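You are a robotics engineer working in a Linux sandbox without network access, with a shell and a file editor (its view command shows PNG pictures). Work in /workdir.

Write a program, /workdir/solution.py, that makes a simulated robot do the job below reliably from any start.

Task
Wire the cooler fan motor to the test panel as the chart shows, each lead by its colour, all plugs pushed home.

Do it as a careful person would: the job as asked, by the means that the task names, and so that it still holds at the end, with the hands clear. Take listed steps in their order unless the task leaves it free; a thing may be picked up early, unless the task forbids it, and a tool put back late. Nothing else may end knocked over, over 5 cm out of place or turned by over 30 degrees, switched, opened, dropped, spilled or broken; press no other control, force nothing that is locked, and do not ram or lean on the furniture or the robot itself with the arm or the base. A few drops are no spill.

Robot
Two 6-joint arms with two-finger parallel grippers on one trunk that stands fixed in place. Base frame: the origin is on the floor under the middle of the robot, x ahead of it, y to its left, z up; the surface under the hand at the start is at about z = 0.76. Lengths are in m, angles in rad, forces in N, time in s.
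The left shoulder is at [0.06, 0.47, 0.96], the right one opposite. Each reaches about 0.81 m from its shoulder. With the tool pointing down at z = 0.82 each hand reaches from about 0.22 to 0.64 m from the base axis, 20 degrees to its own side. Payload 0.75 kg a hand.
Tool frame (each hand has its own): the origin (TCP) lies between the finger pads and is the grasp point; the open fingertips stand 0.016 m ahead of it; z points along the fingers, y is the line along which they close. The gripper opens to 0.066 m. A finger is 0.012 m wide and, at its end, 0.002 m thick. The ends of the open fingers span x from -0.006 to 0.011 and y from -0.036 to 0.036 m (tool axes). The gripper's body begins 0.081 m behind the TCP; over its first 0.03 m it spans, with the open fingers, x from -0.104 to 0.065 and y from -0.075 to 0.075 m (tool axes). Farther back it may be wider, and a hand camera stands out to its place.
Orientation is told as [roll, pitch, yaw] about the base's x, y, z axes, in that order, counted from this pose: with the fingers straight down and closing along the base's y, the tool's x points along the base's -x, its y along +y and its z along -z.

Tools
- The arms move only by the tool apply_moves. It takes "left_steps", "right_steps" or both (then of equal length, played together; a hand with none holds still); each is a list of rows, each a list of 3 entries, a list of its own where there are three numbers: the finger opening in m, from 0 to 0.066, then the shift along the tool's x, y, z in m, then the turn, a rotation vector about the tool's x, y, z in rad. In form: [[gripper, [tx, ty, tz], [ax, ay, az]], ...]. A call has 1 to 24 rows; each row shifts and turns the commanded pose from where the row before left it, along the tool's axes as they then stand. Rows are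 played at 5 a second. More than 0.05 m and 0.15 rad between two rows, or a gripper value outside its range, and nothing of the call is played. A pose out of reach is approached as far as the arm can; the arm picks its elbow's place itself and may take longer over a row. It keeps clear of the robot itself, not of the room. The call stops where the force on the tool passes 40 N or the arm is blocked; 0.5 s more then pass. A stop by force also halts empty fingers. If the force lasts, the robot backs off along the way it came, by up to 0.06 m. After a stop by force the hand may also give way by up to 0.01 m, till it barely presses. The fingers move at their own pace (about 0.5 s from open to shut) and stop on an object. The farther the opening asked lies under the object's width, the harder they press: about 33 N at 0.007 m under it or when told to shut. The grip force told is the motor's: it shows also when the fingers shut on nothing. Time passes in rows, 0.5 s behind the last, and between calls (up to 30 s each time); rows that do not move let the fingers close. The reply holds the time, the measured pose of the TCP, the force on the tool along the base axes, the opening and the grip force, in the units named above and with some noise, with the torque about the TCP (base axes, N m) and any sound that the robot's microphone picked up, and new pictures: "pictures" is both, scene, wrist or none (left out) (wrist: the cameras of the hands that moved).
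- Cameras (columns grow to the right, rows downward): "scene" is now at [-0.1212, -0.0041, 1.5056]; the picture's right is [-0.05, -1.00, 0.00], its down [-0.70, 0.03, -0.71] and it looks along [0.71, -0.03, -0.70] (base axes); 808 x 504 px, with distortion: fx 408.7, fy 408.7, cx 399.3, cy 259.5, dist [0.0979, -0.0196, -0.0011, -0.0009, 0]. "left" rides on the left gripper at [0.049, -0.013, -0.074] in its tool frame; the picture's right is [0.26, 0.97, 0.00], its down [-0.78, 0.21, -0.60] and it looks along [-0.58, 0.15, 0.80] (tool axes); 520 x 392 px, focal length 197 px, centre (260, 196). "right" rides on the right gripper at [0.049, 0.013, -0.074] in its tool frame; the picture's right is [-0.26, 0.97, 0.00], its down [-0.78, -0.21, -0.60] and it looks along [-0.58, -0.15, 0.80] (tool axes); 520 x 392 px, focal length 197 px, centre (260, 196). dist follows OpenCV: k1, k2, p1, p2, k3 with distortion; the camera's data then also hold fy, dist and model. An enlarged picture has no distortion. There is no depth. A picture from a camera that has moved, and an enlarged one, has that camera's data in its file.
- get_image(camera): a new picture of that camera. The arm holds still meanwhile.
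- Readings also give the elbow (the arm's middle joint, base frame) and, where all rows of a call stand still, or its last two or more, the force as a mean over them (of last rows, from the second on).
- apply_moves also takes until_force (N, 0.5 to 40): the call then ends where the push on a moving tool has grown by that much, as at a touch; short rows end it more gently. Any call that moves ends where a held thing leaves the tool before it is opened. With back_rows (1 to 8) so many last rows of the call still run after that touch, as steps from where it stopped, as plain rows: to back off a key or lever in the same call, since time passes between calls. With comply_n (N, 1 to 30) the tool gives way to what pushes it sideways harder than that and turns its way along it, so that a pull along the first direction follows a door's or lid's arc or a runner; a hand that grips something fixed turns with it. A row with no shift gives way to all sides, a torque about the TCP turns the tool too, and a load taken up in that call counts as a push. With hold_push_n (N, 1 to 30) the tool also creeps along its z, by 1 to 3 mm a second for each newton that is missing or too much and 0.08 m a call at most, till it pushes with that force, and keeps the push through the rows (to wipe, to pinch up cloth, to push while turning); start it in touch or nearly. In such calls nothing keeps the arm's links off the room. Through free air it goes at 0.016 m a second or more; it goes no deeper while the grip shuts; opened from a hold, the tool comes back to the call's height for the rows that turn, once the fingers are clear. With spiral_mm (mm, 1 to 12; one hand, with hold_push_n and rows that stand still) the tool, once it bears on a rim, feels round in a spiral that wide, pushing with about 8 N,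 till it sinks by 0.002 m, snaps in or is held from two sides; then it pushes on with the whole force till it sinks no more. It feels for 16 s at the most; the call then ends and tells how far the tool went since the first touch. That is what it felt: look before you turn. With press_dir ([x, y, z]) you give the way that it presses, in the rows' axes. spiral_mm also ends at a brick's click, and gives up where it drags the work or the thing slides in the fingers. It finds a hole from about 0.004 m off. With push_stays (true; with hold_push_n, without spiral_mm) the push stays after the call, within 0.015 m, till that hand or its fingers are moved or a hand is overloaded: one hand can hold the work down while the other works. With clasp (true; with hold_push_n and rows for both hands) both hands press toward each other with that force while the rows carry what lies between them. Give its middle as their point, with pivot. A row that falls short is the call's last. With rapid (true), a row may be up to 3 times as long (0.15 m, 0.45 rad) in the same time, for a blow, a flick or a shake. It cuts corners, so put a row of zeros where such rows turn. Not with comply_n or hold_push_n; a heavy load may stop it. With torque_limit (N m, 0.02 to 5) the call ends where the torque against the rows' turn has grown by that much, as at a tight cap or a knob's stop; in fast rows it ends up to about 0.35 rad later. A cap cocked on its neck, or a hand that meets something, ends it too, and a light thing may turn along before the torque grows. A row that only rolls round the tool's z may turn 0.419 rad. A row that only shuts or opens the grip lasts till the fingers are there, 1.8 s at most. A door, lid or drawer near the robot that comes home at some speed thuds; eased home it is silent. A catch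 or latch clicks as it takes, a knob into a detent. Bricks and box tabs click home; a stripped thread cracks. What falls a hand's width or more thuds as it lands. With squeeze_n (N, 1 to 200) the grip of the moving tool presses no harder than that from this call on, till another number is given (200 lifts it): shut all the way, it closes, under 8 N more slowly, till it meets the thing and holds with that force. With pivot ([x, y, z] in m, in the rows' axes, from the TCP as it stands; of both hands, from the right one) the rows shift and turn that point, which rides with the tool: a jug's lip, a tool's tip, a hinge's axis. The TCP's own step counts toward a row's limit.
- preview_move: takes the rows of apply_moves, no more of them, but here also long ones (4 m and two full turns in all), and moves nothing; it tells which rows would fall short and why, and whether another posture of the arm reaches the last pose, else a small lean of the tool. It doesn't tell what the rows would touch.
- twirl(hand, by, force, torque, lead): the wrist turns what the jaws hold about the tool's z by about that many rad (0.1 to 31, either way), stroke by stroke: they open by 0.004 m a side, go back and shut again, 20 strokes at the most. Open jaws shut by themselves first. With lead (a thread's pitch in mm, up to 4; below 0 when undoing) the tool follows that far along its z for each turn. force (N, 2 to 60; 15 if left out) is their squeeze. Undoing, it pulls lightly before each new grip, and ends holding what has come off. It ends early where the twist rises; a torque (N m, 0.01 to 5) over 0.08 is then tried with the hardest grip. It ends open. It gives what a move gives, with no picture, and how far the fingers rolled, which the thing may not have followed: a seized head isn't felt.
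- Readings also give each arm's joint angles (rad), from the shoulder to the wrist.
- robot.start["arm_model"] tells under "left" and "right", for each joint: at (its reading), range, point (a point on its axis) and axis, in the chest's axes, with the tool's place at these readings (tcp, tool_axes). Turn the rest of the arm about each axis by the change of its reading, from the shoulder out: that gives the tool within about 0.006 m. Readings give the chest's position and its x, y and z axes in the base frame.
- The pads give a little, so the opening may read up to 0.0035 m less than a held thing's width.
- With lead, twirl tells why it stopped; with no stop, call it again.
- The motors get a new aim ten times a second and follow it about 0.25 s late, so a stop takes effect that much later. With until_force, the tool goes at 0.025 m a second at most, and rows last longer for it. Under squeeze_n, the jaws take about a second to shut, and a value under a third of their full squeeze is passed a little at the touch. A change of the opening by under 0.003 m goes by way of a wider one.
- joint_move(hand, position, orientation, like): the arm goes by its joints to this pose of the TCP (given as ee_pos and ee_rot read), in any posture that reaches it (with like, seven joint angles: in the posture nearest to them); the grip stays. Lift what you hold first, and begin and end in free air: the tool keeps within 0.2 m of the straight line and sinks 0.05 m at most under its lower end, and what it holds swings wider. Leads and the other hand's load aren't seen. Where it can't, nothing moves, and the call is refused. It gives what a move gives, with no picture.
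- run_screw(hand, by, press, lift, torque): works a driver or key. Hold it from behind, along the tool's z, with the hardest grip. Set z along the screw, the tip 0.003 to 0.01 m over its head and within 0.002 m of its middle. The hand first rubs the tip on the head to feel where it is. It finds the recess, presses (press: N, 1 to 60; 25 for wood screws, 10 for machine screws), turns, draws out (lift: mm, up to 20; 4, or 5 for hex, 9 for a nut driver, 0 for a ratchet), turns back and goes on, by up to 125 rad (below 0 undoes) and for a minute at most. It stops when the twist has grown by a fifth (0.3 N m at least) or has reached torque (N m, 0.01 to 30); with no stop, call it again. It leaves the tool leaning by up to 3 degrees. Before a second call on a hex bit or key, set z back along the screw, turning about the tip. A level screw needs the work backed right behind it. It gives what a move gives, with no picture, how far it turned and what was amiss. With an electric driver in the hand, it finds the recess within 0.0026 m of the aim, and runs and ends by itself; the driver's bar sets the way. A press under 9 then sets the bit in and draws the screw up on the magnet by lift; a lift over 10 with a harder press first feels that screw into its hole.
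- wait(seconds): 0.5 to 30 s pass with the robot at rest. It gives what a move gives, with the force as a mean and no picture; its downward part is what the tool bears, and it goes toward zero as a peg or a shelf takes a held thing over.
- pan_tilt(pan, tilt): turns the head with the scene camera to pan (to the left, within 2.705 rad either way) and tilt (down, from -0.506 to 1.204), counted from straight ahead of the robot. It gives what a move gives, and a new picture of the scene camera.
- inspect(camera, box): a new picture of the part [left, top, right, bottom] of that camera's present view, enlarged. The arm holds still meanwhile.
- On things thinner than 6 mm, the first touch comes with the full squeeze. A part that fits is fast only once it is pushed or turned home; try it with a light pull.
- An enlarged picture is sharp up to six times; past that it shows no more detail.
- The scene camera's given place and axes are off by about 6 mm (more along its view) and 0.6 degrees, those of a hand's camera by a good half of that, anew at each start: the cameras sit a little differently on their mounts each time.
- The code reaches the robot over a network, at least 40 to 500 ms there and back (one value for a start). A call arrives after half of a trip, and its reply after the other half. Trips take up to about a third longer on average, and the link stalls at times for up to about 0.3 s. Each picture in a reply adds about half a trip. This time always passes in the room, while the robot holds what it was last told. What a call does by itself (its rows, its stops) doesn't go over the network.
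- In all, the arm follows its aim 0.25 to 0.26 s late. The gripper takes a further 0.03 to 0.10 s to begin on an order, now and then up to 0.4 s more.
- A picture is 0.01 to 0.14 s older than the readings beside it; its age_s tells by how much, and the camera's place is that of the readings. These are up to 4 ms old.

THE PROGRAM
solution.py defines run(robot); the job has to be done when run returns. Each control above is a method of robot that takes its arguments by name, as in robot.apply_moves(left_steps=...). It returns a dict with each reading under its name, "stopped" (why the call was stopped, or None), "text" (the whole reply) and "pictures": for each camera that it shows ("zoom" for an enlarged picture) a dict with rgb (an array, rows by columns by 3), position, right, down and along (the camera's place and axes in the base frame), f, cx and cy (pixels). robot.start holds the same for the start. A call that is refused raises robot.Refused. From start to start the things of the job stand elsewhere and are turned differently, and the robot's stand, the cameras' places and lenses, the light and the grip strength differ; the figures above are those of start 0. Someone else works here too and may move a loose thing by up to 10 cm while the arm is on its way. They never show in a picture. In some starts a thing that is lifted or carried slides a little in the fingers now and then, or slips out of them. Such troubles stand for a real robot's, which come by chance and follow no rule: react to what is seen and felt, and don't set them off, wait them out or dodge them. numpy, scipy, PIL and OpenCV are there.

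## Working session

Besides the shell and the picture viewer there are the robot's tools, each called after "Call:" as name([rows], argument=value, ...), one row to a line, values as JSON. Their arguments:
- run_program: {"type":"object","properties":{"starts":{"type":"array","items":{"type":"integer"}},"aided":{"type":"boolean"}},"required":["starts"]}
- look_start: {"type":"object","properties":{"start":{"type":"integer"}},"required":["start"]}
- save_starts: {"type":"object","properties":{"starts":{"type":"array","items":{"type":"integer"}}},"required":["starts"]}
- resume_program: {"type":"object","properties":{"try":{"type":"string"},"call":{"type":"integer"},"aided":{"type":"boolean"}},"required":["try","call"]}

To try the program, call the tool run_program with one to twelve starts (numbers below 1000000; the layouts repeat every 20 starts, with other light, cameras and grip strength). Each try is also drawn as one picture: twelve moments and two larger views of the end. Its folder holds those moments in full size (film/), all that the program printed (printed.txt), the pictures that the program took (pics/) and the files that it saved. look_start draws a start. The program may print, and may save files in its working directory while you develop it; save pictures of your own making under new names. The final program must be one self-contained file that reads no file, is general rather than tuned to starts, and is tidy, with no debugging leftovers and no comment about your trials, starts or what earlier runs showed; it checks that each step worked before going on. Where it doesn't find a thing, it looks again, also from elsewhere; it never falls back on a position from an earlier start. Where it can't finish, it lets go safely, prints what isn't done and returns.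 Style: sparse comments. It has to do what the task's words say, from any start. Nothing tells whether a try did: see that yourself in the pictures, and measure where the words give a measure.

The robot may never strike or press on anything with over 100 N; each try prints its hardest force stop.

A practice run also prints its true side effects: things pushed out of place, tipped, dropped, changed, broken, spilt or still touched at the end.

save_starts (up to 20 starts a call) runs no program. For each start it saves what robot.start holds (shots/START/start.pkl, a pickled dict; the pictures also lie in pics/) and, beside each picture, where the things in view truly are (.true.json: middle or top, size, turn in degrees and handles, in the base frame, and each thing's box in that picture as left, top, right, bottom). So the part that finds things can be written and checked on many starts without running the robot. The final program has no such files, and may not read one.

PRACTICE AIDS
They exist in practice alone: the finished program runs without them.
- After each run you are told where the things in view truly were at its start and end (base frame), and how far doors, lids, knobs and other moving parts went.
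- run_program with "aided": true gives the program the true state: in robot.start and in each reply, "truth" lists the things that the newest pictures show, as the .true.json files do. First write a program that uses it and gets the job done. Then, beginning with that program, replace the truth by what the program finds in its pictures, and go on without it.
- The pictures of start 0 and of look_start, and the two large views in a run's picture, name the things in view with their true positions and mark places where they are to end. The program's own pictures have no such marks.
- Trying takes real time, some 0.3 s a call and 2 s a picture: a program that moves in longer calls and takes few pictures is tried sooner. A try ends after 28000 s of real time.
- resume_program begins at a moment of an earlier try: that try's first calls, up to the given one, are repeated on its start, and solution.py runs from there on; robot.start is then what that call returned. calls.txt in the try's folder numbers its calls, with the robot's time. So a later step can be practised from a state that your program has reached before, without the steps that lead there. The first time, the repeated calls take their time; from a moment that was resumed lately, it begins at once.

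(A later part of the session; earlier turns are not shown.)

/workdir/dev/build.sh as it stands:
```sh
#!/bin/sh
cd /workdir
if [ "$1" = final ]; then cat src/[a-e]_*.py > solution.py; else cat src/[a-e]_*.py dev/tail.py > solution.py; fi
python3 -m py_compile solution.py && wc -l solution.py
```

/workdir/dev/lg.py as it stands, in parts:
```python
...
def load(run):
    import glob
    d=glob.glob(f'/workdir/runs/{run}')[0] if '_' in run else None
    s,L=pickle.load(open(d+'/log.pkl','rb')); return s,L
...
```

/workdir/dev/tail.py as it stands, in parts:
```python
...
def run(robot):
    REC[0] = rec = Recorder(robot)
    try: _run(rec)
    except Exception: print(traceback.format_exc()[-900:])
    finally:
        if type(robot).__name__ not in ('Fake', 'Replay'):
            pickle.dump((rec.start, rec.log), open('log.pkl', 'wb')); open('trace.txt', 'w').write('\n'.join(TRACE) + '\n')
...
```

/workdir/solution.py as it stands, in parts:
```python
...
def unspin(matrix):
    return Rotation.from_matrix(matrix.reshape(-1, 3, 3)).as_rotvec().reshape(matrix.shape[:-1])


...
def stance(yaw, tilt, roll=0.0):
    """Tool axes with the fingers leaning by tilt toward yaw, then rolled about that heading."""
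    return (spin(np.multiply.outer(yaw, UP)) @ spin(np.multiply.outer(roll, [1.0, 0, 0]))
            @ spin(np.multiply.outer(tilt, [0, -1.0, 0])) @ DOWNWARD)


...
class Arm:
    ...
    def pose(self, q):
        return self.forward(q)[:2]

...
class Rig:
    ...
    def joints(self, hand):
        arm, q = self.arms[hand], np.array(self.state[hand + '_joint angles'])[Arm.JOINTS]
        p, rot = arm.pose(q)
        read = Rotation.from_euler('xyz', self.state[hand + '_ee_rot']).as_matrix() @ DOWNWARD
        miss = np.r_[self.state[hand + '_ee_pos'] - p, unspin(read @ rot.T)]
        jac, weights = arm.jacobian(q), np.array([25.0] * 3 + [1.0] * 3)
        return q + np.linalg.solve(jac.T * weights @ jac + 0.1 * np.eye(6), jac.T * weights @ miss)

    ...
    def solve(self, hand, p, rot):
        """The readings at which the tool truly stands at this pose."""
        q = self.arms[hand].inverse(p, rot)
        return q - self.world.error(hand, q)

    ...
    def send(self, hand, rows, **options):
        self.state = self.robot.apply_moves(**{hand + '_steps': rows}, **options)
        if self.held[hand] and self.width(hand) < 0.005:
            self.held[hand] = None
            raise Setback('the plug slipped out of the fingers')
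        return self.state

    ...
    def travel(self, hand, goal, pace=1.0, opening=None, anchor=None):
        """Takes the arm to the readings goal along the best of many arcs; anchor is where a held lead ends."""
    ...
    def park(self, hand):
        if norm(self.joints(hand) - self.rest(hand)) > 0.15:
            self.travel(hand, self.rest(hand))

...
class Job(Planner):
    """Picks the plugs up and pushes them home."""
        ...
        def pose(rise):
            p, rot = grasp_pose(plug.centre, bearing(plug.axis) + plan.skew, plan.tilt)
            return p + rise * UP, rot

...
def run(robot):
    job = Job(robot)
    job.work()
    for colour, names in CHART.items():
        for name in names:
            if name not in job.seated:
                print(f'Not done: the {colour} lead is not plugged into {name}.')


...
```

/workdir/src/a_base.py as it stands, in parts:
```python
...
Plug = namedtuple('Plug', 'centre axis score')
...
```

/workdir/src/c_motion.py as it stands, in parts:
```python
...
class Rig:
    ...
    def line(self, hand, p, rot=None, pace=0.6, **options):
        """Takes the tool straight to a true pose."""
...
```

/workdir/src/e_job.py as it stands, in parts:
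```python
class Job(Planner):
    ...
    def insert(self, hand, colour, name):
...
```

```bash
cd /workdir; sed -i 's/    except Exception: print(traceback.format_exc()\[-900:\])/    except Exception as e: TRACE.append(traceback.format_exc()); print("CRASH", repr(e))/' dev/tail.py; cat > dev/tr.sh <<'E'
#!/bin/sh
# tr.sh run from to
awk -v a=${2:-20} -v b=${3:-99999} '$1+0>=a && $1+0<=b' /workdir/runs/$1/trace.txt | grep -v "  locate\|fingertip\|  spot (\|force on the tool changed\|choose" | sed 's/(view, [a-z]*, Plug([^)]*))//; s/fit_disc (view, \(\[[^]]*\]\), \[[^]]*\],/disc \1/; s/(view, view, view)//; s/  */ /g; s/\[ /[/g' | cut -c1-${W:-130}
E
chmod +x dev/tr.sh; for s in 12 2 13 0; do echo == $s; dev/tr.sh 011_start$s 31; done
```

```text
== 12
 31 held_plug -> Plug([2.3 -0.7 8.7],[-0.97 0.02 0.24],0.93)
 31 > insert (left, yellow, RUN)
 31 approach (left, RUN) -> (-0.1745, [0.6384 0.0307 2.0879 0.0057 0.7376 0.7291])
 33 sight (view, 1) -> {4 uF,N,2.5 uF,COM,START}
 35 held_plug -> Plug([2.2 0.6 8.8],[-0.97 0.01 0.23],0.97)
 35 disc [0.4403 0.2363 0.802 ] 0.0070) -> ([0.4402 0.2368 0.8041], 0.7500)
 37 held_plug -> Plug([2.4 -0. 8.8],[-0.97 0. 0.23],1.00)
 37 disc [0.4415 0.2358 0.802 ] 0.0040) -> ([0.4415 0.2357 0.8022], 0.6250)
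 38 tip [-7.8 0.7 -0.5] F [-6.1 4. 1.9] [91]
 39 tip [-4.2 -0.3 -1.3] F [-6.7 4.1 1.2] [91]
 40 tip [-2.4 0.3 0.2] F [1.3 -0.8 -3. ] [91]
 41 tip [-0.9 -0.4 1.3] F [-3.7 0.5 -2.1] [91]
 42 tip [1.1 -0.4 2.1] F [-6.3 2.5 -1.2] [91]
 43 tip [1.1 -0.5 2.1] F [0.4 -0. -5.1] [91]
 43 push (left, RUN, -0.1745) -> False
 47 held_plug -> Plug([2.3 0.7 8.9],[-0.98 0.01 0.22],0.95)
 47 disc [0.4416 0.2357 0.802 ] 0.0070) -> ([0.4416 0.236 0.8023], 0.6000)
 49 held_plug -> Plug([2.3 0.4 9.3],[-0.98 0. 0.22],1.00)
 49 disc [0.4418 0.2359 0.802 ] 0.0040) -> ([0.4418 0.2359 0.8023], 0.7500)
 50 tip [-5.7 -0.1 0.4] F [-6.9 3.4 1.8] [90]
 51 tip [-5.4 0.3 -0.1] F [-5.5 4.1 1.3] [90]
 52 tip [-5.2 -0. -0.1] F [-7.3 4.5 1.2] [90]
 53 tip [-4.3 -0.3 0.2] F [-6.6 3. 0.8] [90]
 54 tip [-0.6 0.6 -0.4] F [-6.5 4. 0.6] [90]
 55 tip [-0.3 -0.6 0.2] F [-7.2 3.7 1.1] [90]
 56 tip [0.1 -0.7 0.2] F [-9.2 3.8 4.6] [90]
 57 tip [0.7 -0.6 0.1] F [-8.2 1.3 4.2] [90]
 58 tip [1. -0.5 0.4] F [-14.6 4.2 3.3] [90]
 59 tip [0.7 -0.3 0.5] F [-3.8 2.5 2.5] [90]
 59 push (left, RUN, -0.1745) -> False
 63 held_plug -> Plug([2.4 0.2 9. ],[-0.98 0. 0.22],1.00)
 63 disc [0.4419 0.2359 0.802 ] 0.0070) -> ([0.4419 0.2359 0.8023], 0.6500)
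 65 held_plug -> Plug([2.8 0.1 8.9],[-0.97 0. 0.22],1.00)
 65 disc [0.442 0.2359 0.802 ] 0.0040) -> ([0.442 0.2358 0.802 ], 0.6000)
 66 tip [-8.2 0.9 -0.5] F [-4.2 4.2 3.8] [90]
 67 tip [-4.4 -1. -0.2] F [-6.8 3.9 0.5] [91]
 68 tip [-2.7 0.4 0.1] F [-6.4 3.7 0.8] [91]
 69 tip [-0.7 -0.5 0.2] F [-7.3 3.6 0.8] [91]
 70 tip [-0.3 -1. -0. ] F [-11.4 5.7 4. ] [90]
 71 tip [-0.2 -1.1 -0.1] F [-13.1 4. 5.5] [90]
 72 tip [0.2 -1.2 0.2] F [-12.4 1.6 5.8] [91]
 73 tip [0.4 -1.3 0.1] F [-11.2 -0. 5.9] [91]
 74 tip [0.7 -1.4 -0. ] F [-11.5 -1.1 6. ] [92]
 75 tip [5.8 -0.2 1.5] F [-7.6 -5.1 -5.2] [93]
 76 tip [7.3 -0. 2.1] F [-13.1 -0.8 -0.5] [90]
 77 tip [9.1 -0.2 1.8] F [-16.9 -0. 3.9] [90]
 78 ! None snap 
 78 tip [13.4 -0.2 2. ] F [-17.5 -0. 6.3] [90]
 79 tip [13.4 0.1 2.1] F [-5.3 2.5 1.6] [91]
 79 push (left, RUN, -0.1745) -> True
 82 > look ()
 86 loose_plugs (yellow, ) -> (Plug([413.3 270.2 765.7],[0.95 0.3 0. ],1.00))
 86 > pick (yellow, Plan(4.2 left t36 s-24 Plug([413.3 270.2 765.7],[0.95 0.3 0. ],1.00) OUT))
 92 touch_down (left, [0.406 0.2705 0.7794], R) -> -0.0013
 95 held_plug -> Plug([3.8 0. 8.7],[-0.78 0.01 0.63],1.00)
 95 > insert (left, yellow, OUT)
 95 approach (left, OUT) -> (-0.1745, [1.1809 0.6958 1.1711 -0.6465 0.9278 1.5152])
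 97 sight (view, 1) -> {L,IN,2.5 uF,N,COM,4 uF,OUT}
 99 held_plug -> Plug([4.5 -0.2 8. ],[-0.77 0. 0.63],1.00)
 99 disc [0.4465 -0.0704 0.802 ] 0.0070) -> ([0.4465 -0.0699 0.8026], 0.6250)
 101 held_plug -> Plug([4.1 -0.3 8.2],[-0.77 0.01 0.63],0.97)
 101 disc [0.4466 -0.0704 0.802 ] 0.0040) -> ([0.4466 -0.0704 0.8021], 0.3750)
 102 tip [-6.1 -1.1 0.4] F [-7.5 12. 2.5] [91]
 103 tip [-5.9 -2.6 -0.4] F [4.1 -7.1 -1.7] [91]
 104 tip [-4.2 1.9 -3.4] F [5.1 -9.2 -4.8] [91]
 105 tip [-4.3 3. -2. ] F [-2.5 3.8 -2.7] [91]
 106 tip [-3.2 -1.6 1.3] F [-4.6 6.3 1.8] [92]
 107 tip [-2.3 -0.7 2.2] F [-7.4 11.3 2.4] [91]
 108 tip [-1.4 -1.2 2.5] F [0.3 0.5 2.6] [91]
 109 tip [-0.5 -1.2 0.8] F [-11.4 14.3 6.5] [91]
 110 tip [-0.7 -1.4 1. ] F [-3.9 3.1 3.1] [91]
 110 push (left, OUT, -0.1745) -> False
== 2
 31 held_plug -> Plug([2.9 0.5 8.7],[-0.97 -0.01 0.24],0.87)
 31 > insert (left, yellow, RUN)
 31 approach (left, RUN) -> (-0.1745, [1.0926 -0.0848 2.2258 -0.1921 0.7764 1.222 ])
 34 sight (view, 1) -> {COM,4 uF,N}
 36 held_plug -> Plug([1.8 -0.2 9. ],[-0.97 -0.01 0.25],0.77)
 36 disc [0.3141 0.1828 0.802 ] 0.0070) -> ([0.3141 0.1835 0.8029], 0.7000)
 38 held_plug -> Plug([1.6 -0.3 8.6],[-0.97 -0.01 0.25],0.85)
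 38 disc [0.3151 0.1826 0.802 ] 0.0040) -> ([0.315 0.183 0.8022], 0.7500)
 39 tip [-5.9 -0.5 0.3] F [-4.2 5. 1.6] [90]
 40 tip [-5.4 -0.5 0.2] F [-2.9 4.3 3.1] [90]
 41 tip [-4.3 -0.3 0.4] F [-3.3 3.8 2.2] [90]
 42 tip [-2.7 0.4 -0.8] F [-3.6 4.8 2.9] [90]
 43 tip [-0.5 -0.8 -0.5] F [-5.7 4.8 0.6] [90]
 44 tip [-0.6 -1.8 -0.6] F [-7. 6. 2.1] [90]
 45 tip [-0.4 -1.8 -0.6] F [-7.5 1. 0.2] [90]
 46 tip [-0.2 -1.9 -0.5] F [-7.7 -3.9 0.7] [90]
 47 tip [-0.1 -1.8 -0.6] F [-8.3 -7.5 -1.7] [90]
 48 tip [-0.2 -1.7 -0.5] F [-8. -11.3 -5.7] [90]
 49 tip [5.3 0.9 2.6] F [-4.7 -10.1 -7.1] [90]
 50 tip [7.8 1.2 3.6] F [-11.2 -2.9 -3.6] [88]
 51 ! None snap 
 51 tip [13.4 1.1 2.9] F [-12.8 0.5 4.3] [88]
 52 tip [13.6 0.8 2.9] F [-4.2 4.9 6.7] [89]
 52 push (left, RUN, -0.1745) -> True
 55 > look ()
 59 loose_plugs (yellow, ) -> (Plug([275.8 172.4 765.7],[1. 0.02 0. ],1.00))
 59 > pick (yellow, Plan(2.2 left t26 s36 Plug([275.8 172.4 765.7],[1. 0.02 0. ],1.00) OUT))
 66 touch_down (left, [0.2707 0.165 0.7792], R) -> 0.0015
 68 ! stopped in row 5 (left hand): the held thing left the tool; the commanded pose is now the measured one None 
 68 pick SETBACK the plug slipped out of the fingers
== 13
 31 held_plug -> Plug([2.8 1.8 8.9],[-0.96 -0. 0.28],0.87)
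 31 > insert (left, yellow, RUN)
 31 approach (left, RUN) -> (0.0000, [1.0152 -0.0856 2.2208 -0.2959 0.9442 1.2965])
 34 sight (view, 1) -> {START,COM,N}
 36 held_plug -> Plug([2.7 0. 9. ],[-0.96 -0.01 0.27],0.88)
 36 disc [0.3382 0.2375 0.802 ] 0.0070) -> ([0.3382 0.2382 0.8025], 0.7000)
 38 held_plug -> Plug([1. 0.1 9.9],[-0.94 0. 0.35],0.81)
 38 disc [0.3391 0.2373 0.802 ] 0.0040) -> ([0.3391 0.2373 0.8019], 0.6250)
 39 tip [-5.5 -0.8 -0.1] F [1.1 -1.3 3.1] [94]
 40 tip [-6.9 0.7 -0.7] F [-2.7 5.6 -0.3] [94]
 41 tip [-2.8 -2.6 0.8] F [-1.5 1.7 1.6] [95]
 42 tip [-4.1 2.2 -1. ] F [0.3 -1.2 1.1] [94]
 43 tip [-4.2 1.4 -0.3] F [0.5 -2.3 -4.2] [94]
 44 tip [-1.3 -0.4 1.1] F [-3.1 5.5 1.8] [94]
 45 tip [-1.1 -1.3 0.7] F [-2.2 3.4 1.6] [94]
 46 tip [0. -1.1 0.5] F [-2.6 4.1 2.6] [94]
 47 tip [1.1 -0.6 -0.5] F [-5.2 3.6 3.8] [94]
 48 tip [3. 0.2 -0.9] F [-4.5 2.4 5.2] [94]
 49 tip [3.9 0. -0.9] F [-7.2 4.9 1.9] [94]
 50 tip [6.5 0.3 -0.5] F [-5.5 3.8 -1.6] [94]
 51 tip [6.9 0.1 -0.6] F [-8. 4.4 -1.4] [94]
 52 tip [6.9 0. -0.6] F [-10.2 3.2 -1.9] [94]
 53 tip [7.8 -0.1 -0.5] F [-10.9 -0.3 -3.9] [94]
 54 tip [8.2 -0.1 -0.4] F [-12.1 -0. -2.9] [94]
 55 tip [9. 0. -0.2] F [-14.4 1.5 -4.1] [94]
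 56 tip [9.5 -0.1 -0.3] F [-15.3 -1. -3.3] [94]
 57 ! None snap 
 57 tip [12.4 0.2 0.1] F [-12.7 -2. -5. ] [93]
 58 tip [15. 2.1 0.9] F [0.6 -0.3 3.8] [92]
 58 push (left, RUN, 0.0000) -> True
 61 > look ()
 65 loose_plugs (yellow, ) -> (Plug([313.5 234.4 765.7],[1. -0.08 0. ],0.82))
 65 > pick (yellow, Plan(1.2 left t36 s0 Plug([313.5 234.4 765.7],[1. -0.08 0. ],0.82) OUT))
 67 spot SETBACK the yellow plug is not where it was seen
 67 pick SETBACK the yellow plug is not where it was seen
== 0
 32 held_plug -> Plug([-0.1 -0.7 12.2],[-0.91 0. 0.42],0.93)
 32 > insert (left, yellow, OUT)
 32 approach (left, OUT) -> (-0.5236, [1.1565 0.8412 0.8793 -0.2555 0.7704 1.3748])
 35 sight (view, 1) -> {OUT,L,IN}
 37 held_plug -> Plug([-0.6 -0.4 11.6],[-0.88 0. 0.48],1.00)
 37 disc [0.453 -0.1391 0.802 ] 0.0070) -> ([0.453 -0.1376 0.8017], 0.5500)
 39 held_plug -> Plug([-1.2 -0.6 11. ],[-0.9 -0. 0.44],1.00)
 39 disc [0.453 -0.1388 0.802 ] 0.0040) -> ([0.453 -0.1383 0.8019], 0.5250)
 40 tip [-5.7 0.1 0.1] F [-6. 13.9 2.3] [89]
 41 tip [-5.8 -0.6 -0.1] F [-7.4 14.4 1.7] [89]
 42 tip [-5.8 -0.4 -1.6] F [1.8 -2.2 2.1] [89]
 43 tip [-3.3 0.6 0.4] F [-7.2 12.9 1.5] [89]
 44 tip [-2.7 -1.8 2. ] F [2.2 -5.6 2.5] [89]
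 45 tip [-2.1 1.9 -0.9] F [-6.8 14.1 1.4] [89]
 46 tip [-1.5 -0.5 0.5] F [-5.1 9. 2.1] [89]
 47 tip [-1.6 -1.4 0.1] F [-8.2 14.8 3.7] [89]
 48 tip [-1.2 -1.7 -1.5] F [-0.4 -4.1 0.8] [89]
 49 tip [-1.2 -1. -1.7] F [-2. -6.6 -0.4] [89]
 50 tip [-1.2 1.7 -2.5] F [-7.5 -0.7 -1.3] [89]
 51 tip [-1.1 2.1 -2.4] F [-9.6 -0.9 -1.1] [89]
 52 tip [-0.9 2.3 -2.4] F [-12. -1.7 -1.1] [88]
 53 ! stopped in row 2 (left hand): the arm was blocked; the commanded pose is now the measured one None 
 53 tip [-1.7 1.7 -4.1] F [4.2 -9.3 -0.4] [89]
 54 tip [-1.6 2.4 -6.2] F [-3.7 8.4 0.3] [88]
 54 push (left, OUT, -0.5236) -> False
 58 held_plug -> Plug([-0.5 -0.6 10.8],[-0.89 -0. 0.46],0.96)
 58 disc [0.453 -0.1387 0.802 ] 0.0070) -> ([0.453 -0.1384 0.8024], 0.3000)
 60 held_plug -> Plug([-0.6 -0.6 10.8],[-0.89 -0. 0.46],0.96)
 60 disc [0.4531 -0.1386 0.802 ] 0.0040) -> ([0.4531 -0.138 0.8017], 0.4500)
 61 tip [-7.4 -1. 0.1] F [-6.4 14.7 1.8] [90]
 62 tip [-4.7 -0.7 1.1] F [-7. 15.5 1.5] [90]
 63 tip [-3.9 0.5 0.5] F [-2.4 5.6 2.5] [90]
 64 tip [-3.6 -1.1 -0.7] F [1.5 -4. 2.3] [90]
 65 tip [-3.4 -0. 1.6] F [-4.3 9.2 0.3] [90]
 66 tip [-3.1 0.1 -2.9] F [2.2 -3.2 1.7] [90]
 67 tip [-2.2 -0.2 0.5] F [-7.8 15.5 1.6] [90]
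 68 tip [-2.4 -2. -0.7] F [-7.9 15.3 2.8] [90]
 69 tip [-2.3 0.8 -8.2] F [3.1 -11.5 -2.1] [90]
 70 tip [-2.5 0.5 -8. ] F [-3.7 7.2 0.8] [90]
 70 push (left, OUT, -0.5236) -> False
 74 held_plug -> Plug([-0.6 -0.3 11.3],[-0.89 0.01 0.45],0.96)
 74 disc [0.4529 -0.1384 0.802 ] 0.0070) -> ([0.4529 -0.1384 0.8021], 0.4500)
 76 held_plug -> Plug([-0.4 -0.3 11. ],[-0.9 -0.01 0.44],1.00)
 76 disc [0.4529 -0.1384 0.802 ] 0.0040) -> ([0.4529 -0.1379 0.8014], 0.5000)
 77 tip [-6.5 -1.3 0.4] F [-6.2 13.9 2.4] [89]
 78 tip [-4. 0.6 -0. ] F [0.1 2.6 3.2] [89]
 79 tip [-4.2 -0.2 -0.4] F [0.9 -1.1 2.7] [89]
 80 tip [-3. 0.4 -2.6] F [-6.9 14.5 1.8] [89]
 81 tip [-2.9 0.3 -2.6] F [-3.5 8.8 2.8] [89]
 81 push (left, OUT, -0.5236) -> False
 83 insert SETBACK the yellow plug did not go into OUT
```

```bash
cd /workdir; cat > dev/exp2.py <<'E'


def work(self):
    OUT=[]
    for hand,p,roll in (('left',[0.40,-0.10,0.92],-0.2),('right',[0.33,-0.2,0.92],0.0)):
        self.park(hand)
    for hand,p,roll in (('left',[0.27,-0.14,0.93],-0.3),('right',[0.27,-0.2,0.93],0.0)):
        self.travel(hand,self.solve(hand,np.array(p),stance(0.0,0.45,roll)))
        a=self.arms[hand]; cmd=self.joints(hand)+self.lag[hand]
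        seq=[0.002]*16+[-0.002]*22+[0.002]*16+[-0.008]*5+[0.008]*5+[-0.03,0.03,0.002,0.002,0.002,-0.036,0.03,0.002,0.002,0.002]
        for i,s in enumerate(seq):
            new=cmd+s*np.array([1,1,-1,1,1,1]); (p0,p1),(r0,r1)=a.pose(np.array([cmd,new])); cmd=new
            row=[0.066,(r0.T@(p1-p0)).tolist(),unspin(r0.T@r1).tolist()]
            self.send(hand,[row]); OUT.append((hand,0,cmd,self.joints(hand),self.state[hand+'_joint angles']))
            if i>=54 or i%8==7:
                self.state=self.robot.wait(seconds=0.7); OUT.append((hand,1,cmd,self.joints(hand),self.state[hand+'_joint angles']))
        self.lag[hand]=cmd-self.joints(hand); self.park(hand)
    pickle.dump(OUT,open('id.pkl','wb'))
Job.work=work
E
dev/build.sh; cat dev/exp2.py >> solution.py; sed -i 's/^    for colour, names in CHART.items():$/    for colour, names in ():/' solution.py; python3 -m py_compile solution.py
```

```text
1386 solution.py
```

Call:
run_program(starts=[0,12,7])

```text
start 0: the program ran to its end; ended at 240 s after 206 calls; force stops 0; side effects: none; picture: runs/012_start0/film.png
truly, at the start (base frame, m): red test lead middle [0.353, -0.424, 0.763]; red banana plug middle [0.338, -0.328, 0.766], turned -6.0 degrees; red banana plug middle [0.382, -0.332, 0.766], turned -6.0 degrees; yellow test lead middle [0.369, 0.282, 0.762]; yellow banana plug middle [0.346, 0.143, 0.766], turned -1.0 degrees; yellow banana plug middle [0.39, 0.143, 0.766], turned -1.0 degrees; blue test lead middle [0.505, 0.413, 0.762]; blue banana plug middle [0.441, 0.31, 0.766], turned -22.0 degrees; blue banana plug middle [0.482, 0.294, 0.766], turned -22.0 degrees; black test lead middle [0.55, -0.406, 0.763]; black banana plug middle [0.541, -0.3, 0.766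], turned -8.0 degrees; black banana plug middle [0.584, -0.306, 0.766], turned -8.0 degrees; cooler fan motor middle [0.495, 0.141, 0.843], turned -86.0 degrees; wiring chart middle [0.535, -0.118, 0.926], turned -89.0 degrees; fan test panel middle [0.515, -0.118, 0.797], turned -89.0 degrees; green motor cover middle [0.675, 0.075, 0.778], turned 90.0 degrees
truly, at the end (base frame, m): red test lead middle [0.353, -0.424, 0.763]; red banana plug middle [0.338, -0.328, 0.766], turned -6.0 degrees; red banana plug middle [0.382, -0.332, 0.766], turned -6.0 degrees; yellow test lead middle [0.369, 0.282, 0.762]; yellow banana plug middle [0.346, 0.143, 0.766], turned -1.0 degrees; yellow banana plug middle [0.39, 0.143, 0.766], turned -1.0 degrees; blue test lead middle [0.505, 0.413, 0.762]; blue banana plug middle [0.441, 0.31, 0.766], turned -22.0 degrees; blue banana plug middle [0.482, 0.294, 0.766], turned -22.0 degrees; black test lead middle [0.55, -0.406, 0.763]; black banana plug middle [0.541, -0.3, 0.766], turned -8.0 degrees; black banana plug middle [0.584, -0.306, 0.766], turned -8.0 degrees; oil can middle [0.6, -0.56, 0.853], turned 90.0 degrees; binding thread reel middle [0.605, -0.43, 0.785], turned 90.0 degrees; wiring chart middle [0.535, -0.118, 0.926], turned -89.0 degrees

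start 12: the program ran to its end; ended at 218 s after 206 calls; force stops 0; side effects: none; picture: runs/012_start12/film.png
truly, at the start (base frame, m): red test lead middle [0.364, -0.352, 0.763]; red banana plug middle [0.32, -0.265, 0.766], turned 12.0 degrees; red banana plug middle [0.363, -0.255, 0.766], turned 12.0 degrees; yellow test lead middle [0.341, 0.46, 0.762]; yellow banana plug middle [0.376, 0.323, 0.766], turned 23.0 degrees; yellow banana plug middle [0.416, 0.34, 0.766], turned 23.0 degrees; blue test lead middle [0.53, 0.47, 0.762]; blue banana plug middle [0.497, 0.353, 0.766], turned -6.0 degrees; blue banana plug middle [0.541, 0.349, 0.766], turned -6.0 degrees; black test lead middle [0.493, -0.353, 0.763]; black banana plug middle [0.527, -0.253, 0.766], turned -32.0 degrees; black banana plug middle [0.565, -0.275, 0.766], turned -32.0 degrees; wiring chart middle [0.532, -0.057, 0.926], turned -95.0 degrees; fan test panel middle [0.513, -0.055, 0.797], turned -95.0 degrees; cooler fan motor middle [0.508, 0.198, 0.843], turned -89.0 degrees; binding thread reel middle [0.605, -0.38, 0.785], turned 90.0 degrees
truly, at the end (base frame, m): red test lead middle [0.364, -0.352, 0.763]; red banana plug middle [0.32, -0.265, 0.766], turned 12.0 degrees; red banana plug middle [0.363, -0.255, 0.766], turned 12.0 degrees; yellow test lead middle [0.341, 0.46, 0.762]; yellow banana plug middle [0.376, 0.323, 0.766], turned 23.0 degrees; yellow banana plug middle [0.416, 0.34, 0.766], turned 23.0 degrees; blue test lead middle [0.53, 0.47, 0.762]; blue banana plug middle [0.497, 0.353, 0.766], turned -6.0 degrees; blue banana plug middle [0.541, 0.349, 0.766], turned -6.0 degrees; black test lead middle [0.493, -0.353,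 0.763]; black banana plug middle [0.527, -0.253, 0.766], turned -32.0 degrees; black banana plug middle [0.565, -0.275, 0.766], turned -32.0 degrees; oil can middle [0.6, -0.51, 0.853], turned 90.0 degrees; cooler fan motor middle [0.508, 0.198, 0.843], turned -89.0 degrees; binding thread reel middle [0.605, -0.38, 0.785], turned 90.0 degrees

start 7: the program ran to its end; ended at 284 s after 206 calls; force stops 0; side effects: none; picture: runs/012_start7/film.png
truly, at the start (base frame, m): red test lead middle [0.385, -0.371, 0.763]; red banana plug middle [0.366, -0.276, 0.766], turned -4.0 degrees; red banana plug middle [0.41, -0.277, 0.766], turned -4.0 degrees; yellow test lead middle [0.417, 0.366, 0.762]; yellow banana plug middle [0.354, 0.239, 0.766], turned -19.0 degrees; yellow banana plug middle [0.396, 0.226, 0.766], turned -19.0 degrees; blue test lead middle [0.537, 0.437, 0.762]; blue banana plug middle [0.473, 0.333, 0.766], turned -22.0 degrees; blue banana plug middle [0.514, 0.317, 0.766], turned -22.0 degrees; black test lead middle [0.562, -0.366, 0.763]; black banana plug middle [0.578, -0.261, 0.766], turned -22.0 degrees; black banana plug middle [0.619, -0.276, 0.766], turned -22.0 degrees; wiring chart middle [0.503, -0.039, 0.926], turned -78.0 degrees; cooler fan motor middle [0.502, 0.198, 0.843], turned -98.0 degrees; fan test panel middle [0.484, -0.043, 0.797], turned -78.0 degrees; green motor cover middle [0.675, 0.125, 0.778], turned 90.0 degrees
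truly, at the end (base frame, m): red test lead middle [0.385, -0.371, 0.763]; red banana plug middle [0.366, -0.276, 0.766], turned -4.0 degrees; red banana plug middle [0.41, -0.277, 0.766], turned -4.0 degrees; yellow test lead middle [0.417, 0.366, 0.762]; yellow banana plug middle [0.354, 0.239, 0.766], turned -19.0 degrees; yellow banana plug middle [0.396, 0.226, 0.766], turned -19.0 degrees; blue test lead middle [0.537, 0.437, 0.762]; blue banana plug middle [0.473, 0.333, 0.766], turned -22.0 degrees; blue banana plug middle [0.514, 0.317, 0.766], turned -22.0 degrees; black test lead middle [0.562, -0.366, 0.763]; black banana plug middle [0.578, -0.261, 0.766], turned -22.0 degrees; black banana plug middle [0.619, -0.276, 0.766], turned -22.0 degrees; oil can middle [0.6, -0.51, 0.853], turned 90.0 degrees; cooler fan motor middle [0.502, 0.198, 0.843], turned -98.0 degrees; binding thread reel middle [0.605, -0.38, 0.785], turned 90.0 degrees
```

```bash
cd /workdir; cat > dev/a6.py <<'E'
import pickle,cv2,numpy as np
im=np.full((1000,1800,3),255,np.uint8); cols=[(0,0,255),(0,160,0),(255,0,0)]
for c,s in zip(cols,(0,12,7)):
    O=pickle.load(open(f'runs/012_start{s}/id.pkl','rb'))
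    for k,h in enumerate(('left','right')):
        o=[x for x in O if x[0]==h]; C=np.array([x[2] for x in o]); Q=np.array([x[3] for x in o]); W=[x[1] for x in o]
        print(s,h,C[0].round(2))
        n=60
        C=C[:n]; Q=Q[:n]; mid=(Q-C)[8:].mean(0); c0=C.mean(0)
        for j in range(6):
            x0,y0=150+300*j,250+500*k; cv2.line(im,(x0-140,y0),(x0+140,y0),(200,200,200)); cv2.line(im,(x0,y0-240),(x0,y0+240),(200,200,200))
            for t in(-2,-1,1,2): cv2.line(im,(x0-140,y0+t*100),(x0+140,y0+t*100),(230,230,230))
            P=np.stack([x0+(C[:,j]-c0[j])*6000,y0-((C-Q)[:,j]+mid[j])*20000],1).astype(np.int32)
            cv2.polylines(im,[P],False,c,1)
            for p,w in zip(P,W): cv2.circle(im,tuple(map(int,p)),3 if w else 2,c,1 if w else -1)
cv2.imwrite('pics/a.png',im)
E
python3 dev/a6.py
```

```text
0 left [ 1.36  0.93  0.64 -0.42  1.22  1.5 ]
0 right [ 1.14 -0.05  2.18 -0.53  0.91  1.44]
12 left [ 1.35  0.93  0.64 -0.41  1.22  1.49]
12 right [ 1.14 -0.06  2.17 -0.55  0.92  1.46]
7 left [ 1.36  0.92  0.66 -0.42  1.21  1.5 ]
7 right [ 1.15 -0.05  2.18 -0.56  0.91  1.48]
```

View /workdir/pics/a.png

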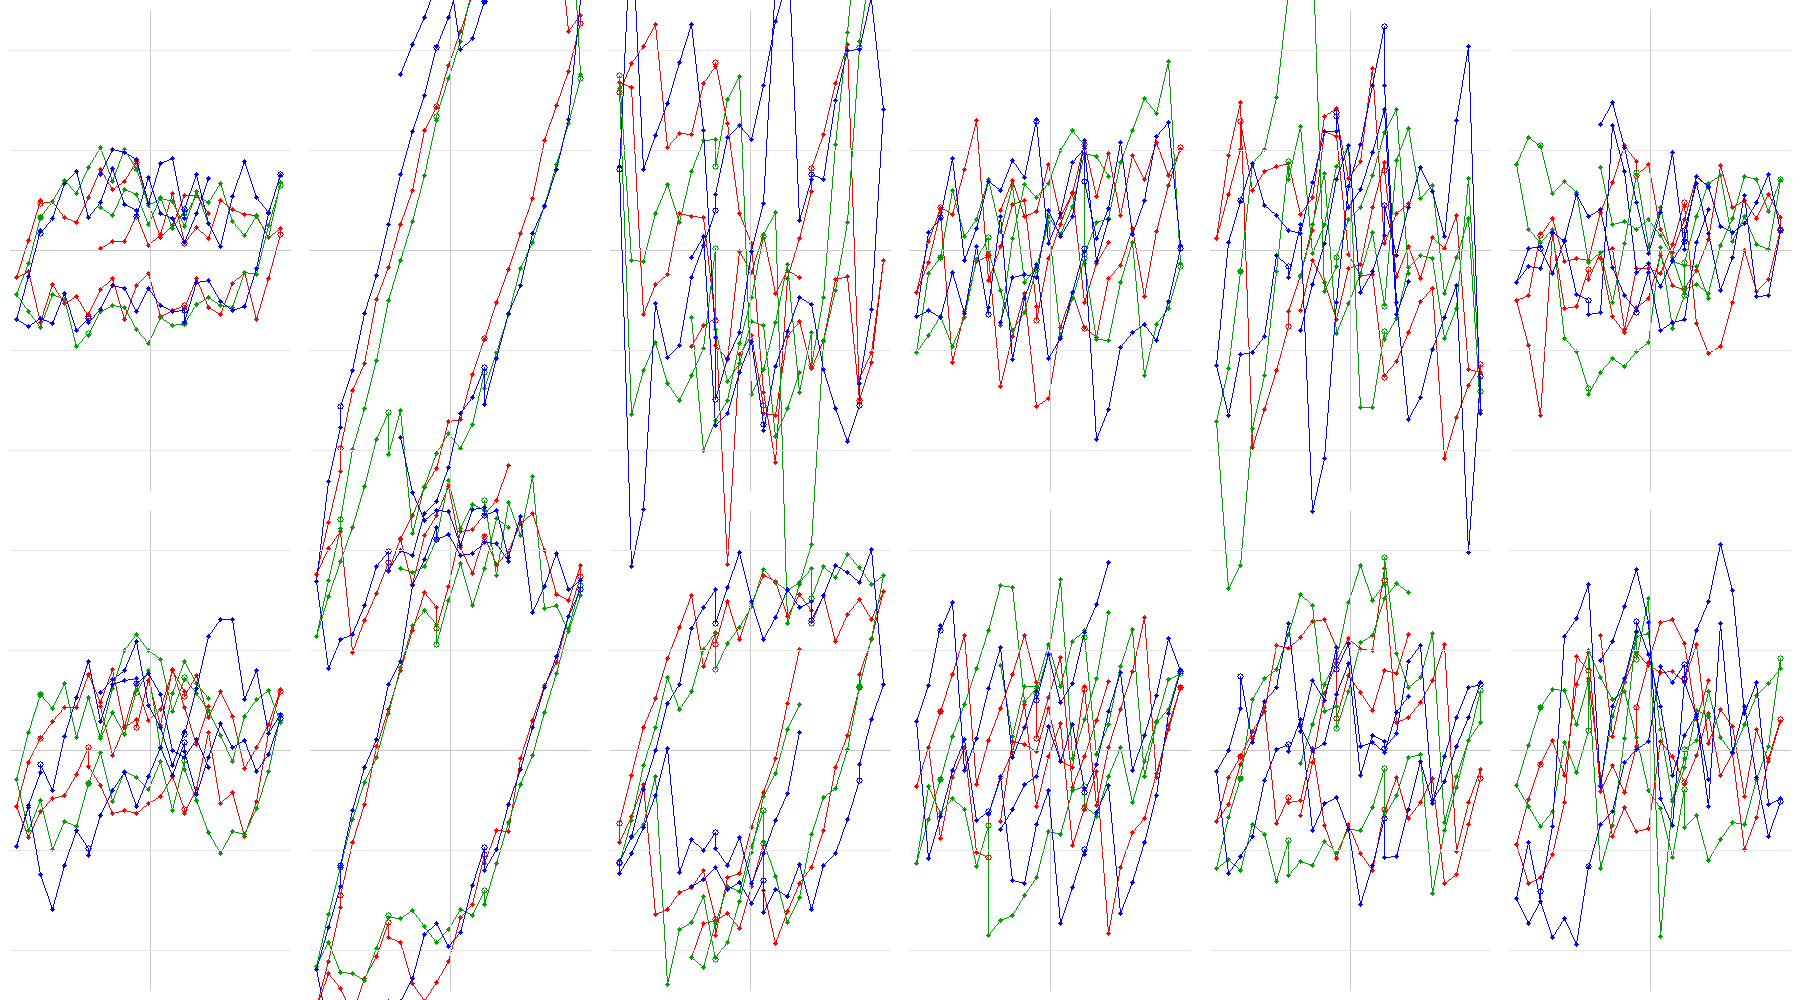

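```bash
cd /workdir; cat > dev/a7.py <<'E'
import sys; sys.path.insert(0,'dev'); from lg import *
np.set_printoptions(precision=1,suppress=True,linewidth=190)
s,L=load('012_start0')
O=pickle.load(open('runs/012_start0/id.pkl','rb'))
for h in ('left',):
    o=[x for x in O if x[0]==h]; C=np.array([x[2] for x in o]); Q=np.array([x[3] for x in o]); W=[x[1] for x in o]; R=np.array([x[4] for x in o])[:,[0,1,3,4,5,6]]
    for i in range(0,44): print(W[i],'%3.0f'%((C[i]-C[0])[0]*1e3),(Q[i]-Q[0])*1e3,((R[i]-R[0])*1e3).round().astype(int), L[3+i][2]['left_force'],o[i][4][2])
print(L[5][2]['text'][:1500])
E
python3 dev/a7.py
```

```text
0   0 [0. 0. 0. 0. 0. 0.] [0 0 0 0 0 0] [-3.6, 16.4, -0.5] 0.0
0   2 [ 1.6  1.3 -2.4  0.5 -0.5  4.9] [ 2  2 -2  0  0  5] [-0.4, 1.4, 0.2] 0.0
0   4 [ 3.7  3.9 -3.2  4.3  2.6  7.7] [ 3  3 -3  4  2  9] [-3.3, 17.2, -0.8] 0.0
0   6 [ 4.3  5.4 -8.2  6.1  6.4  8.4] [ 5  5 -7  6  4  7] [-2.4, 14.7, -0.3] 0.0
0   8 [ 7.9  5.5 -8.3  5.7  5.9 10. ] [ 9  5 -9  6  5 10] [-2.5, 6.7, 1.3] 0.0
0  10 [  9.3   9.4 -11.3  10.4   7.7   9.8] [  9   9 -10   9   7  10] [-1.7, 12.1, -0.3] 0.0
0  12 [ 9.3  9.8 -7.9 11.2  6.8 13.3] [10  9 -7 11  5 14] [0.1, 2.0, 0.7] 0.0
0  14 [ 13.7  12.4 -10.6  10.6   6.6  15.6] [ 14  12 -10  11   7  16] [-3.7, 16.4, -1.8] 0.0
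1  14 [ 13.8  13.2 -11.9  10.7   7.   15.5] [ 14  12 -12  11   7  16] [-2.1, 8.1, 0.4] 0.0
0  16 [ 14.9  16.2 -19.   15.3  14.3  16.6] [ 14  15 -19  16  14  16] [-1.8, 12.5, -0.6] 0.0
0  18 [ 17.5  17.9 -21.1  15.2  14.8  17. ] [ 17  17 -21  16  14  17] [-1.0, 5.1, 0.6] 0.0
0  20 [ 17.6  19.9 -23.2  20.3  18.4  15.4] [ 17  19 -23  20  18  17] [-2.9, 17.5, -1.2] 0.0
0  22 [ 20.   19.2 -22.2  19.3  18.4  19.5] [ 19  19 -23  20  18  19] [-0.7, 1.0, 1.1] 0.0
0  24 [ 22.3  21.5 -23.6  22.5  20.9  21.1] [ 23  21 -23  23  21  21] [-2.6, 14.4, -0.6] 0.0
0  26 [ 24.4  21.9 -24.1  22.6  21.2  24. ] [ 24  21 -24  23  21  24] [0.0, 4.8, 1.4] 0.0
0  28 [ 27.5  30.1 -37.5  26.3  30.9  24.8] [ 28  29 -38  27  32  24] [-1.3, 12.0, -0.5] 0.0
0  30 [ 29.   31.4 -39.7  27.   33.1  28. ] [ 30  31 -38  27  32  28] [0.5, -0.4, 2.5] 0.0
1  30 [ 29.3  31.7 -39.2  26.9  32.7  28.5] [ 30  31 -38  27  32  28] [0.6, -0.2, 2.4] 0.0
0  28 [ 29.5  32.1 -38.7  26.8  31.7  29. ] [ 30  31 -38  27  30  28] [-0.5, -2.6, 2.4] 0.0
0  26 [ 29.5  31.8 -37.5  27.1  31.3  27.6] [ 30  31 -37  27  30  28] [-1.8, 8.0, 0.3] 0.0
0  24 [ 25.2  31.6 -36.7  28.3  31.4  23.6] [ 24  31 -37  28  30  23] [-0.6, 7.6, -0.2] 0.0
0  22 [ 23.8  32.5 -28.5  22.9  20.9  24.2] [ 24  31 -28  21  19  24] [1.4, -8.6, 1.9] 0.0
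0  20 [ 23.3  32.2 -27.2  22.8  19.6  24.4] [ 24  31 -26  21  18  26] [0.9, -5.2, 0.6] 0.0
0  18 [ 21.   32.  -25.2  21.4  19.1  22.7] [ 21  31 -24  21  18  23] [-1.1, 7.6, -3.1] 0.0
0  16 [ 17.5  31.7 -25.7  22.4  18.5  19.2] [ 17  31 -24  21  18  21] [-0.2, 2.1, -0.6] 0.0
0  14 [ 17.   31.6 -24.6  19.9  17.2  11.4] [ 17  31 -24  20  16  12] [1.2, -7.3, -0.2] 0.0
1  14 [ 16.8  31.5 -24.7  19.9  17.3  11.2] [ 17  31 -24  20  16  12] [1.2, -5.8, -0.4] 0.0
0  12 [ 15.1  31.3 -19.7  16.1  10.2  11.3] [ 14  31 -19  16   9  10] [2.7, -14.4, 0.9] 0.0
0  10 [ 13.4  31.5 -13.2  15.9   8.2  10.7] [ 12  31 -12  16   7  10] [3.3, -17.5, 0.9] 0.0
0   8 [ 9.3 29.6 -9.7 17.4  5.2  8.5] [  9  29 -10  16   5   9] [1.9, -8.6, -1.7] 0.0
0   6 [ 7.9 30.  -0.3 15.8 -2.7  6.5] [ 9 29  0 16 -3  7] [3.9, -20.2, -0.7] 0.0
0   4 [ 7.5 28.9  5.3  8.2 -5.   7.6] [ 7 28  5  7 -7  7] [0.5, -2.0, -4.2] 0.0
0   2 [ 3.5 28.3 -1.9  8.3 -2.   1.5] [ 3 28 -2  7 -3  2] [-0.7, 1.5, -3.6] 0.0
0   0 [ 2.1 27.5 -2.   8.8 -1.7 -0.3] [ 2 28 -2  7 -3  0] [1.0, -2.9, -4.3] 0.0
0  -2 [ 1.3 27.1 -2.3  0.3 -2.  -1. ] [ 2 26 -2  0 -2 -2] [1.2, -8.5, -1.6] 0.0
1  -2 [ 1.4 26.7 -3.4  0.3 -1.2 -1.4] [ 2 26 -2 -1 -3 -2] [1.7, -8.6, -2.0] 0.0
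0  -4 [-1.6 26.2 -3.1 -1.4 -1.  -1.6] [-2 26 -2 -1 -3 -3] [1.9, -5.4, -3.0] 0.0
0  -6 [-3.3 25.6 -3.7 -0.9 -1.1 -3.5] [-4 24 -2 -1 -3 -3] [1.5, -8.1, -1.5] 0.0
0  -8 [-6.2 25.2 -3.6 -0.4 -1.2 -9.2] [-5 24 -2 -1 -3 -9] [0.3, -2.8, -4.0] 0.0
0 -10 [ -6.3  17.1  16.1  -9.9 -20.4  -2.2] [ -7  15  17 -10 -22  -3] [4.1, -18.5, -1.5] 0.0
0 -12 [-10.9  16.   16.3  -9.4 -19.8  -7.6] [-11  15  17 -10 -21  -7] [0.9, -1.2, -4.4] 0.0
0 -14 [-12.5  15.3  13.1  -9.9 -17.6 -11.9] [-12  14  14 -10 -19 -12] [4.9, -18.0, -1.6] 0.0
0 -12 [-12.4  14.7  15.7 -10.4 -17.8 -10.1] [-12  14  17 -10 -19 -12] [1.7, -3.8, -2.8] 0.0
0 -10 [-12.4  14.1  15.1 -10.1 -18.1 -11.3] [-12  14  16 -10 -19 -10] [3.1, -11.7, -2.3] 0.0
clock: 15.3
left_ee_pos: [0.268, -0.1426, 0.9213]
left_ee_rot: [-0.314, -0.44, 0.138]
left_force: [-3.3, 17.2, -0.8]
left_moment: [-0.21, -0.12, -0.09]
left_gripper_width: 0.066
left_gripper_force: 0.1
left_joint angles: [1.361, 0.923, 0.0, 0.648, -0.417, 1.227, 1.503]
left_elbow: [0.1145, 0.1984, 1.0952]
right_ee_pos: [0.2905, -0.4408, 1.0976]
right_ee_rot: [0.009, -0.002, -0.002]
right_force: [3.8, 1.4, 1.4]
right_moment: [-0.04, -0.15, -0.02]
right_gripper_width: 0.0662
right_gripper_force: 0.0
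right_joint angles: [0.119, -0.412, 0.0, 1.854, 0.009, 1.698, 0.12]
right_elbow: [-0.0039, -0.4774, 1.2557]
left joints allow a turn about the tool's z of: [4.538, -1.571]
chest position: [-0.0002, 0.0001, 0.9602]
chest axes: [[1.0, 0.0, 0.0], [0.0, 1.0, 0.0], [0.0, 0.0, 1.0]]
head pan, tilt: [-0.047, 0.777]
```

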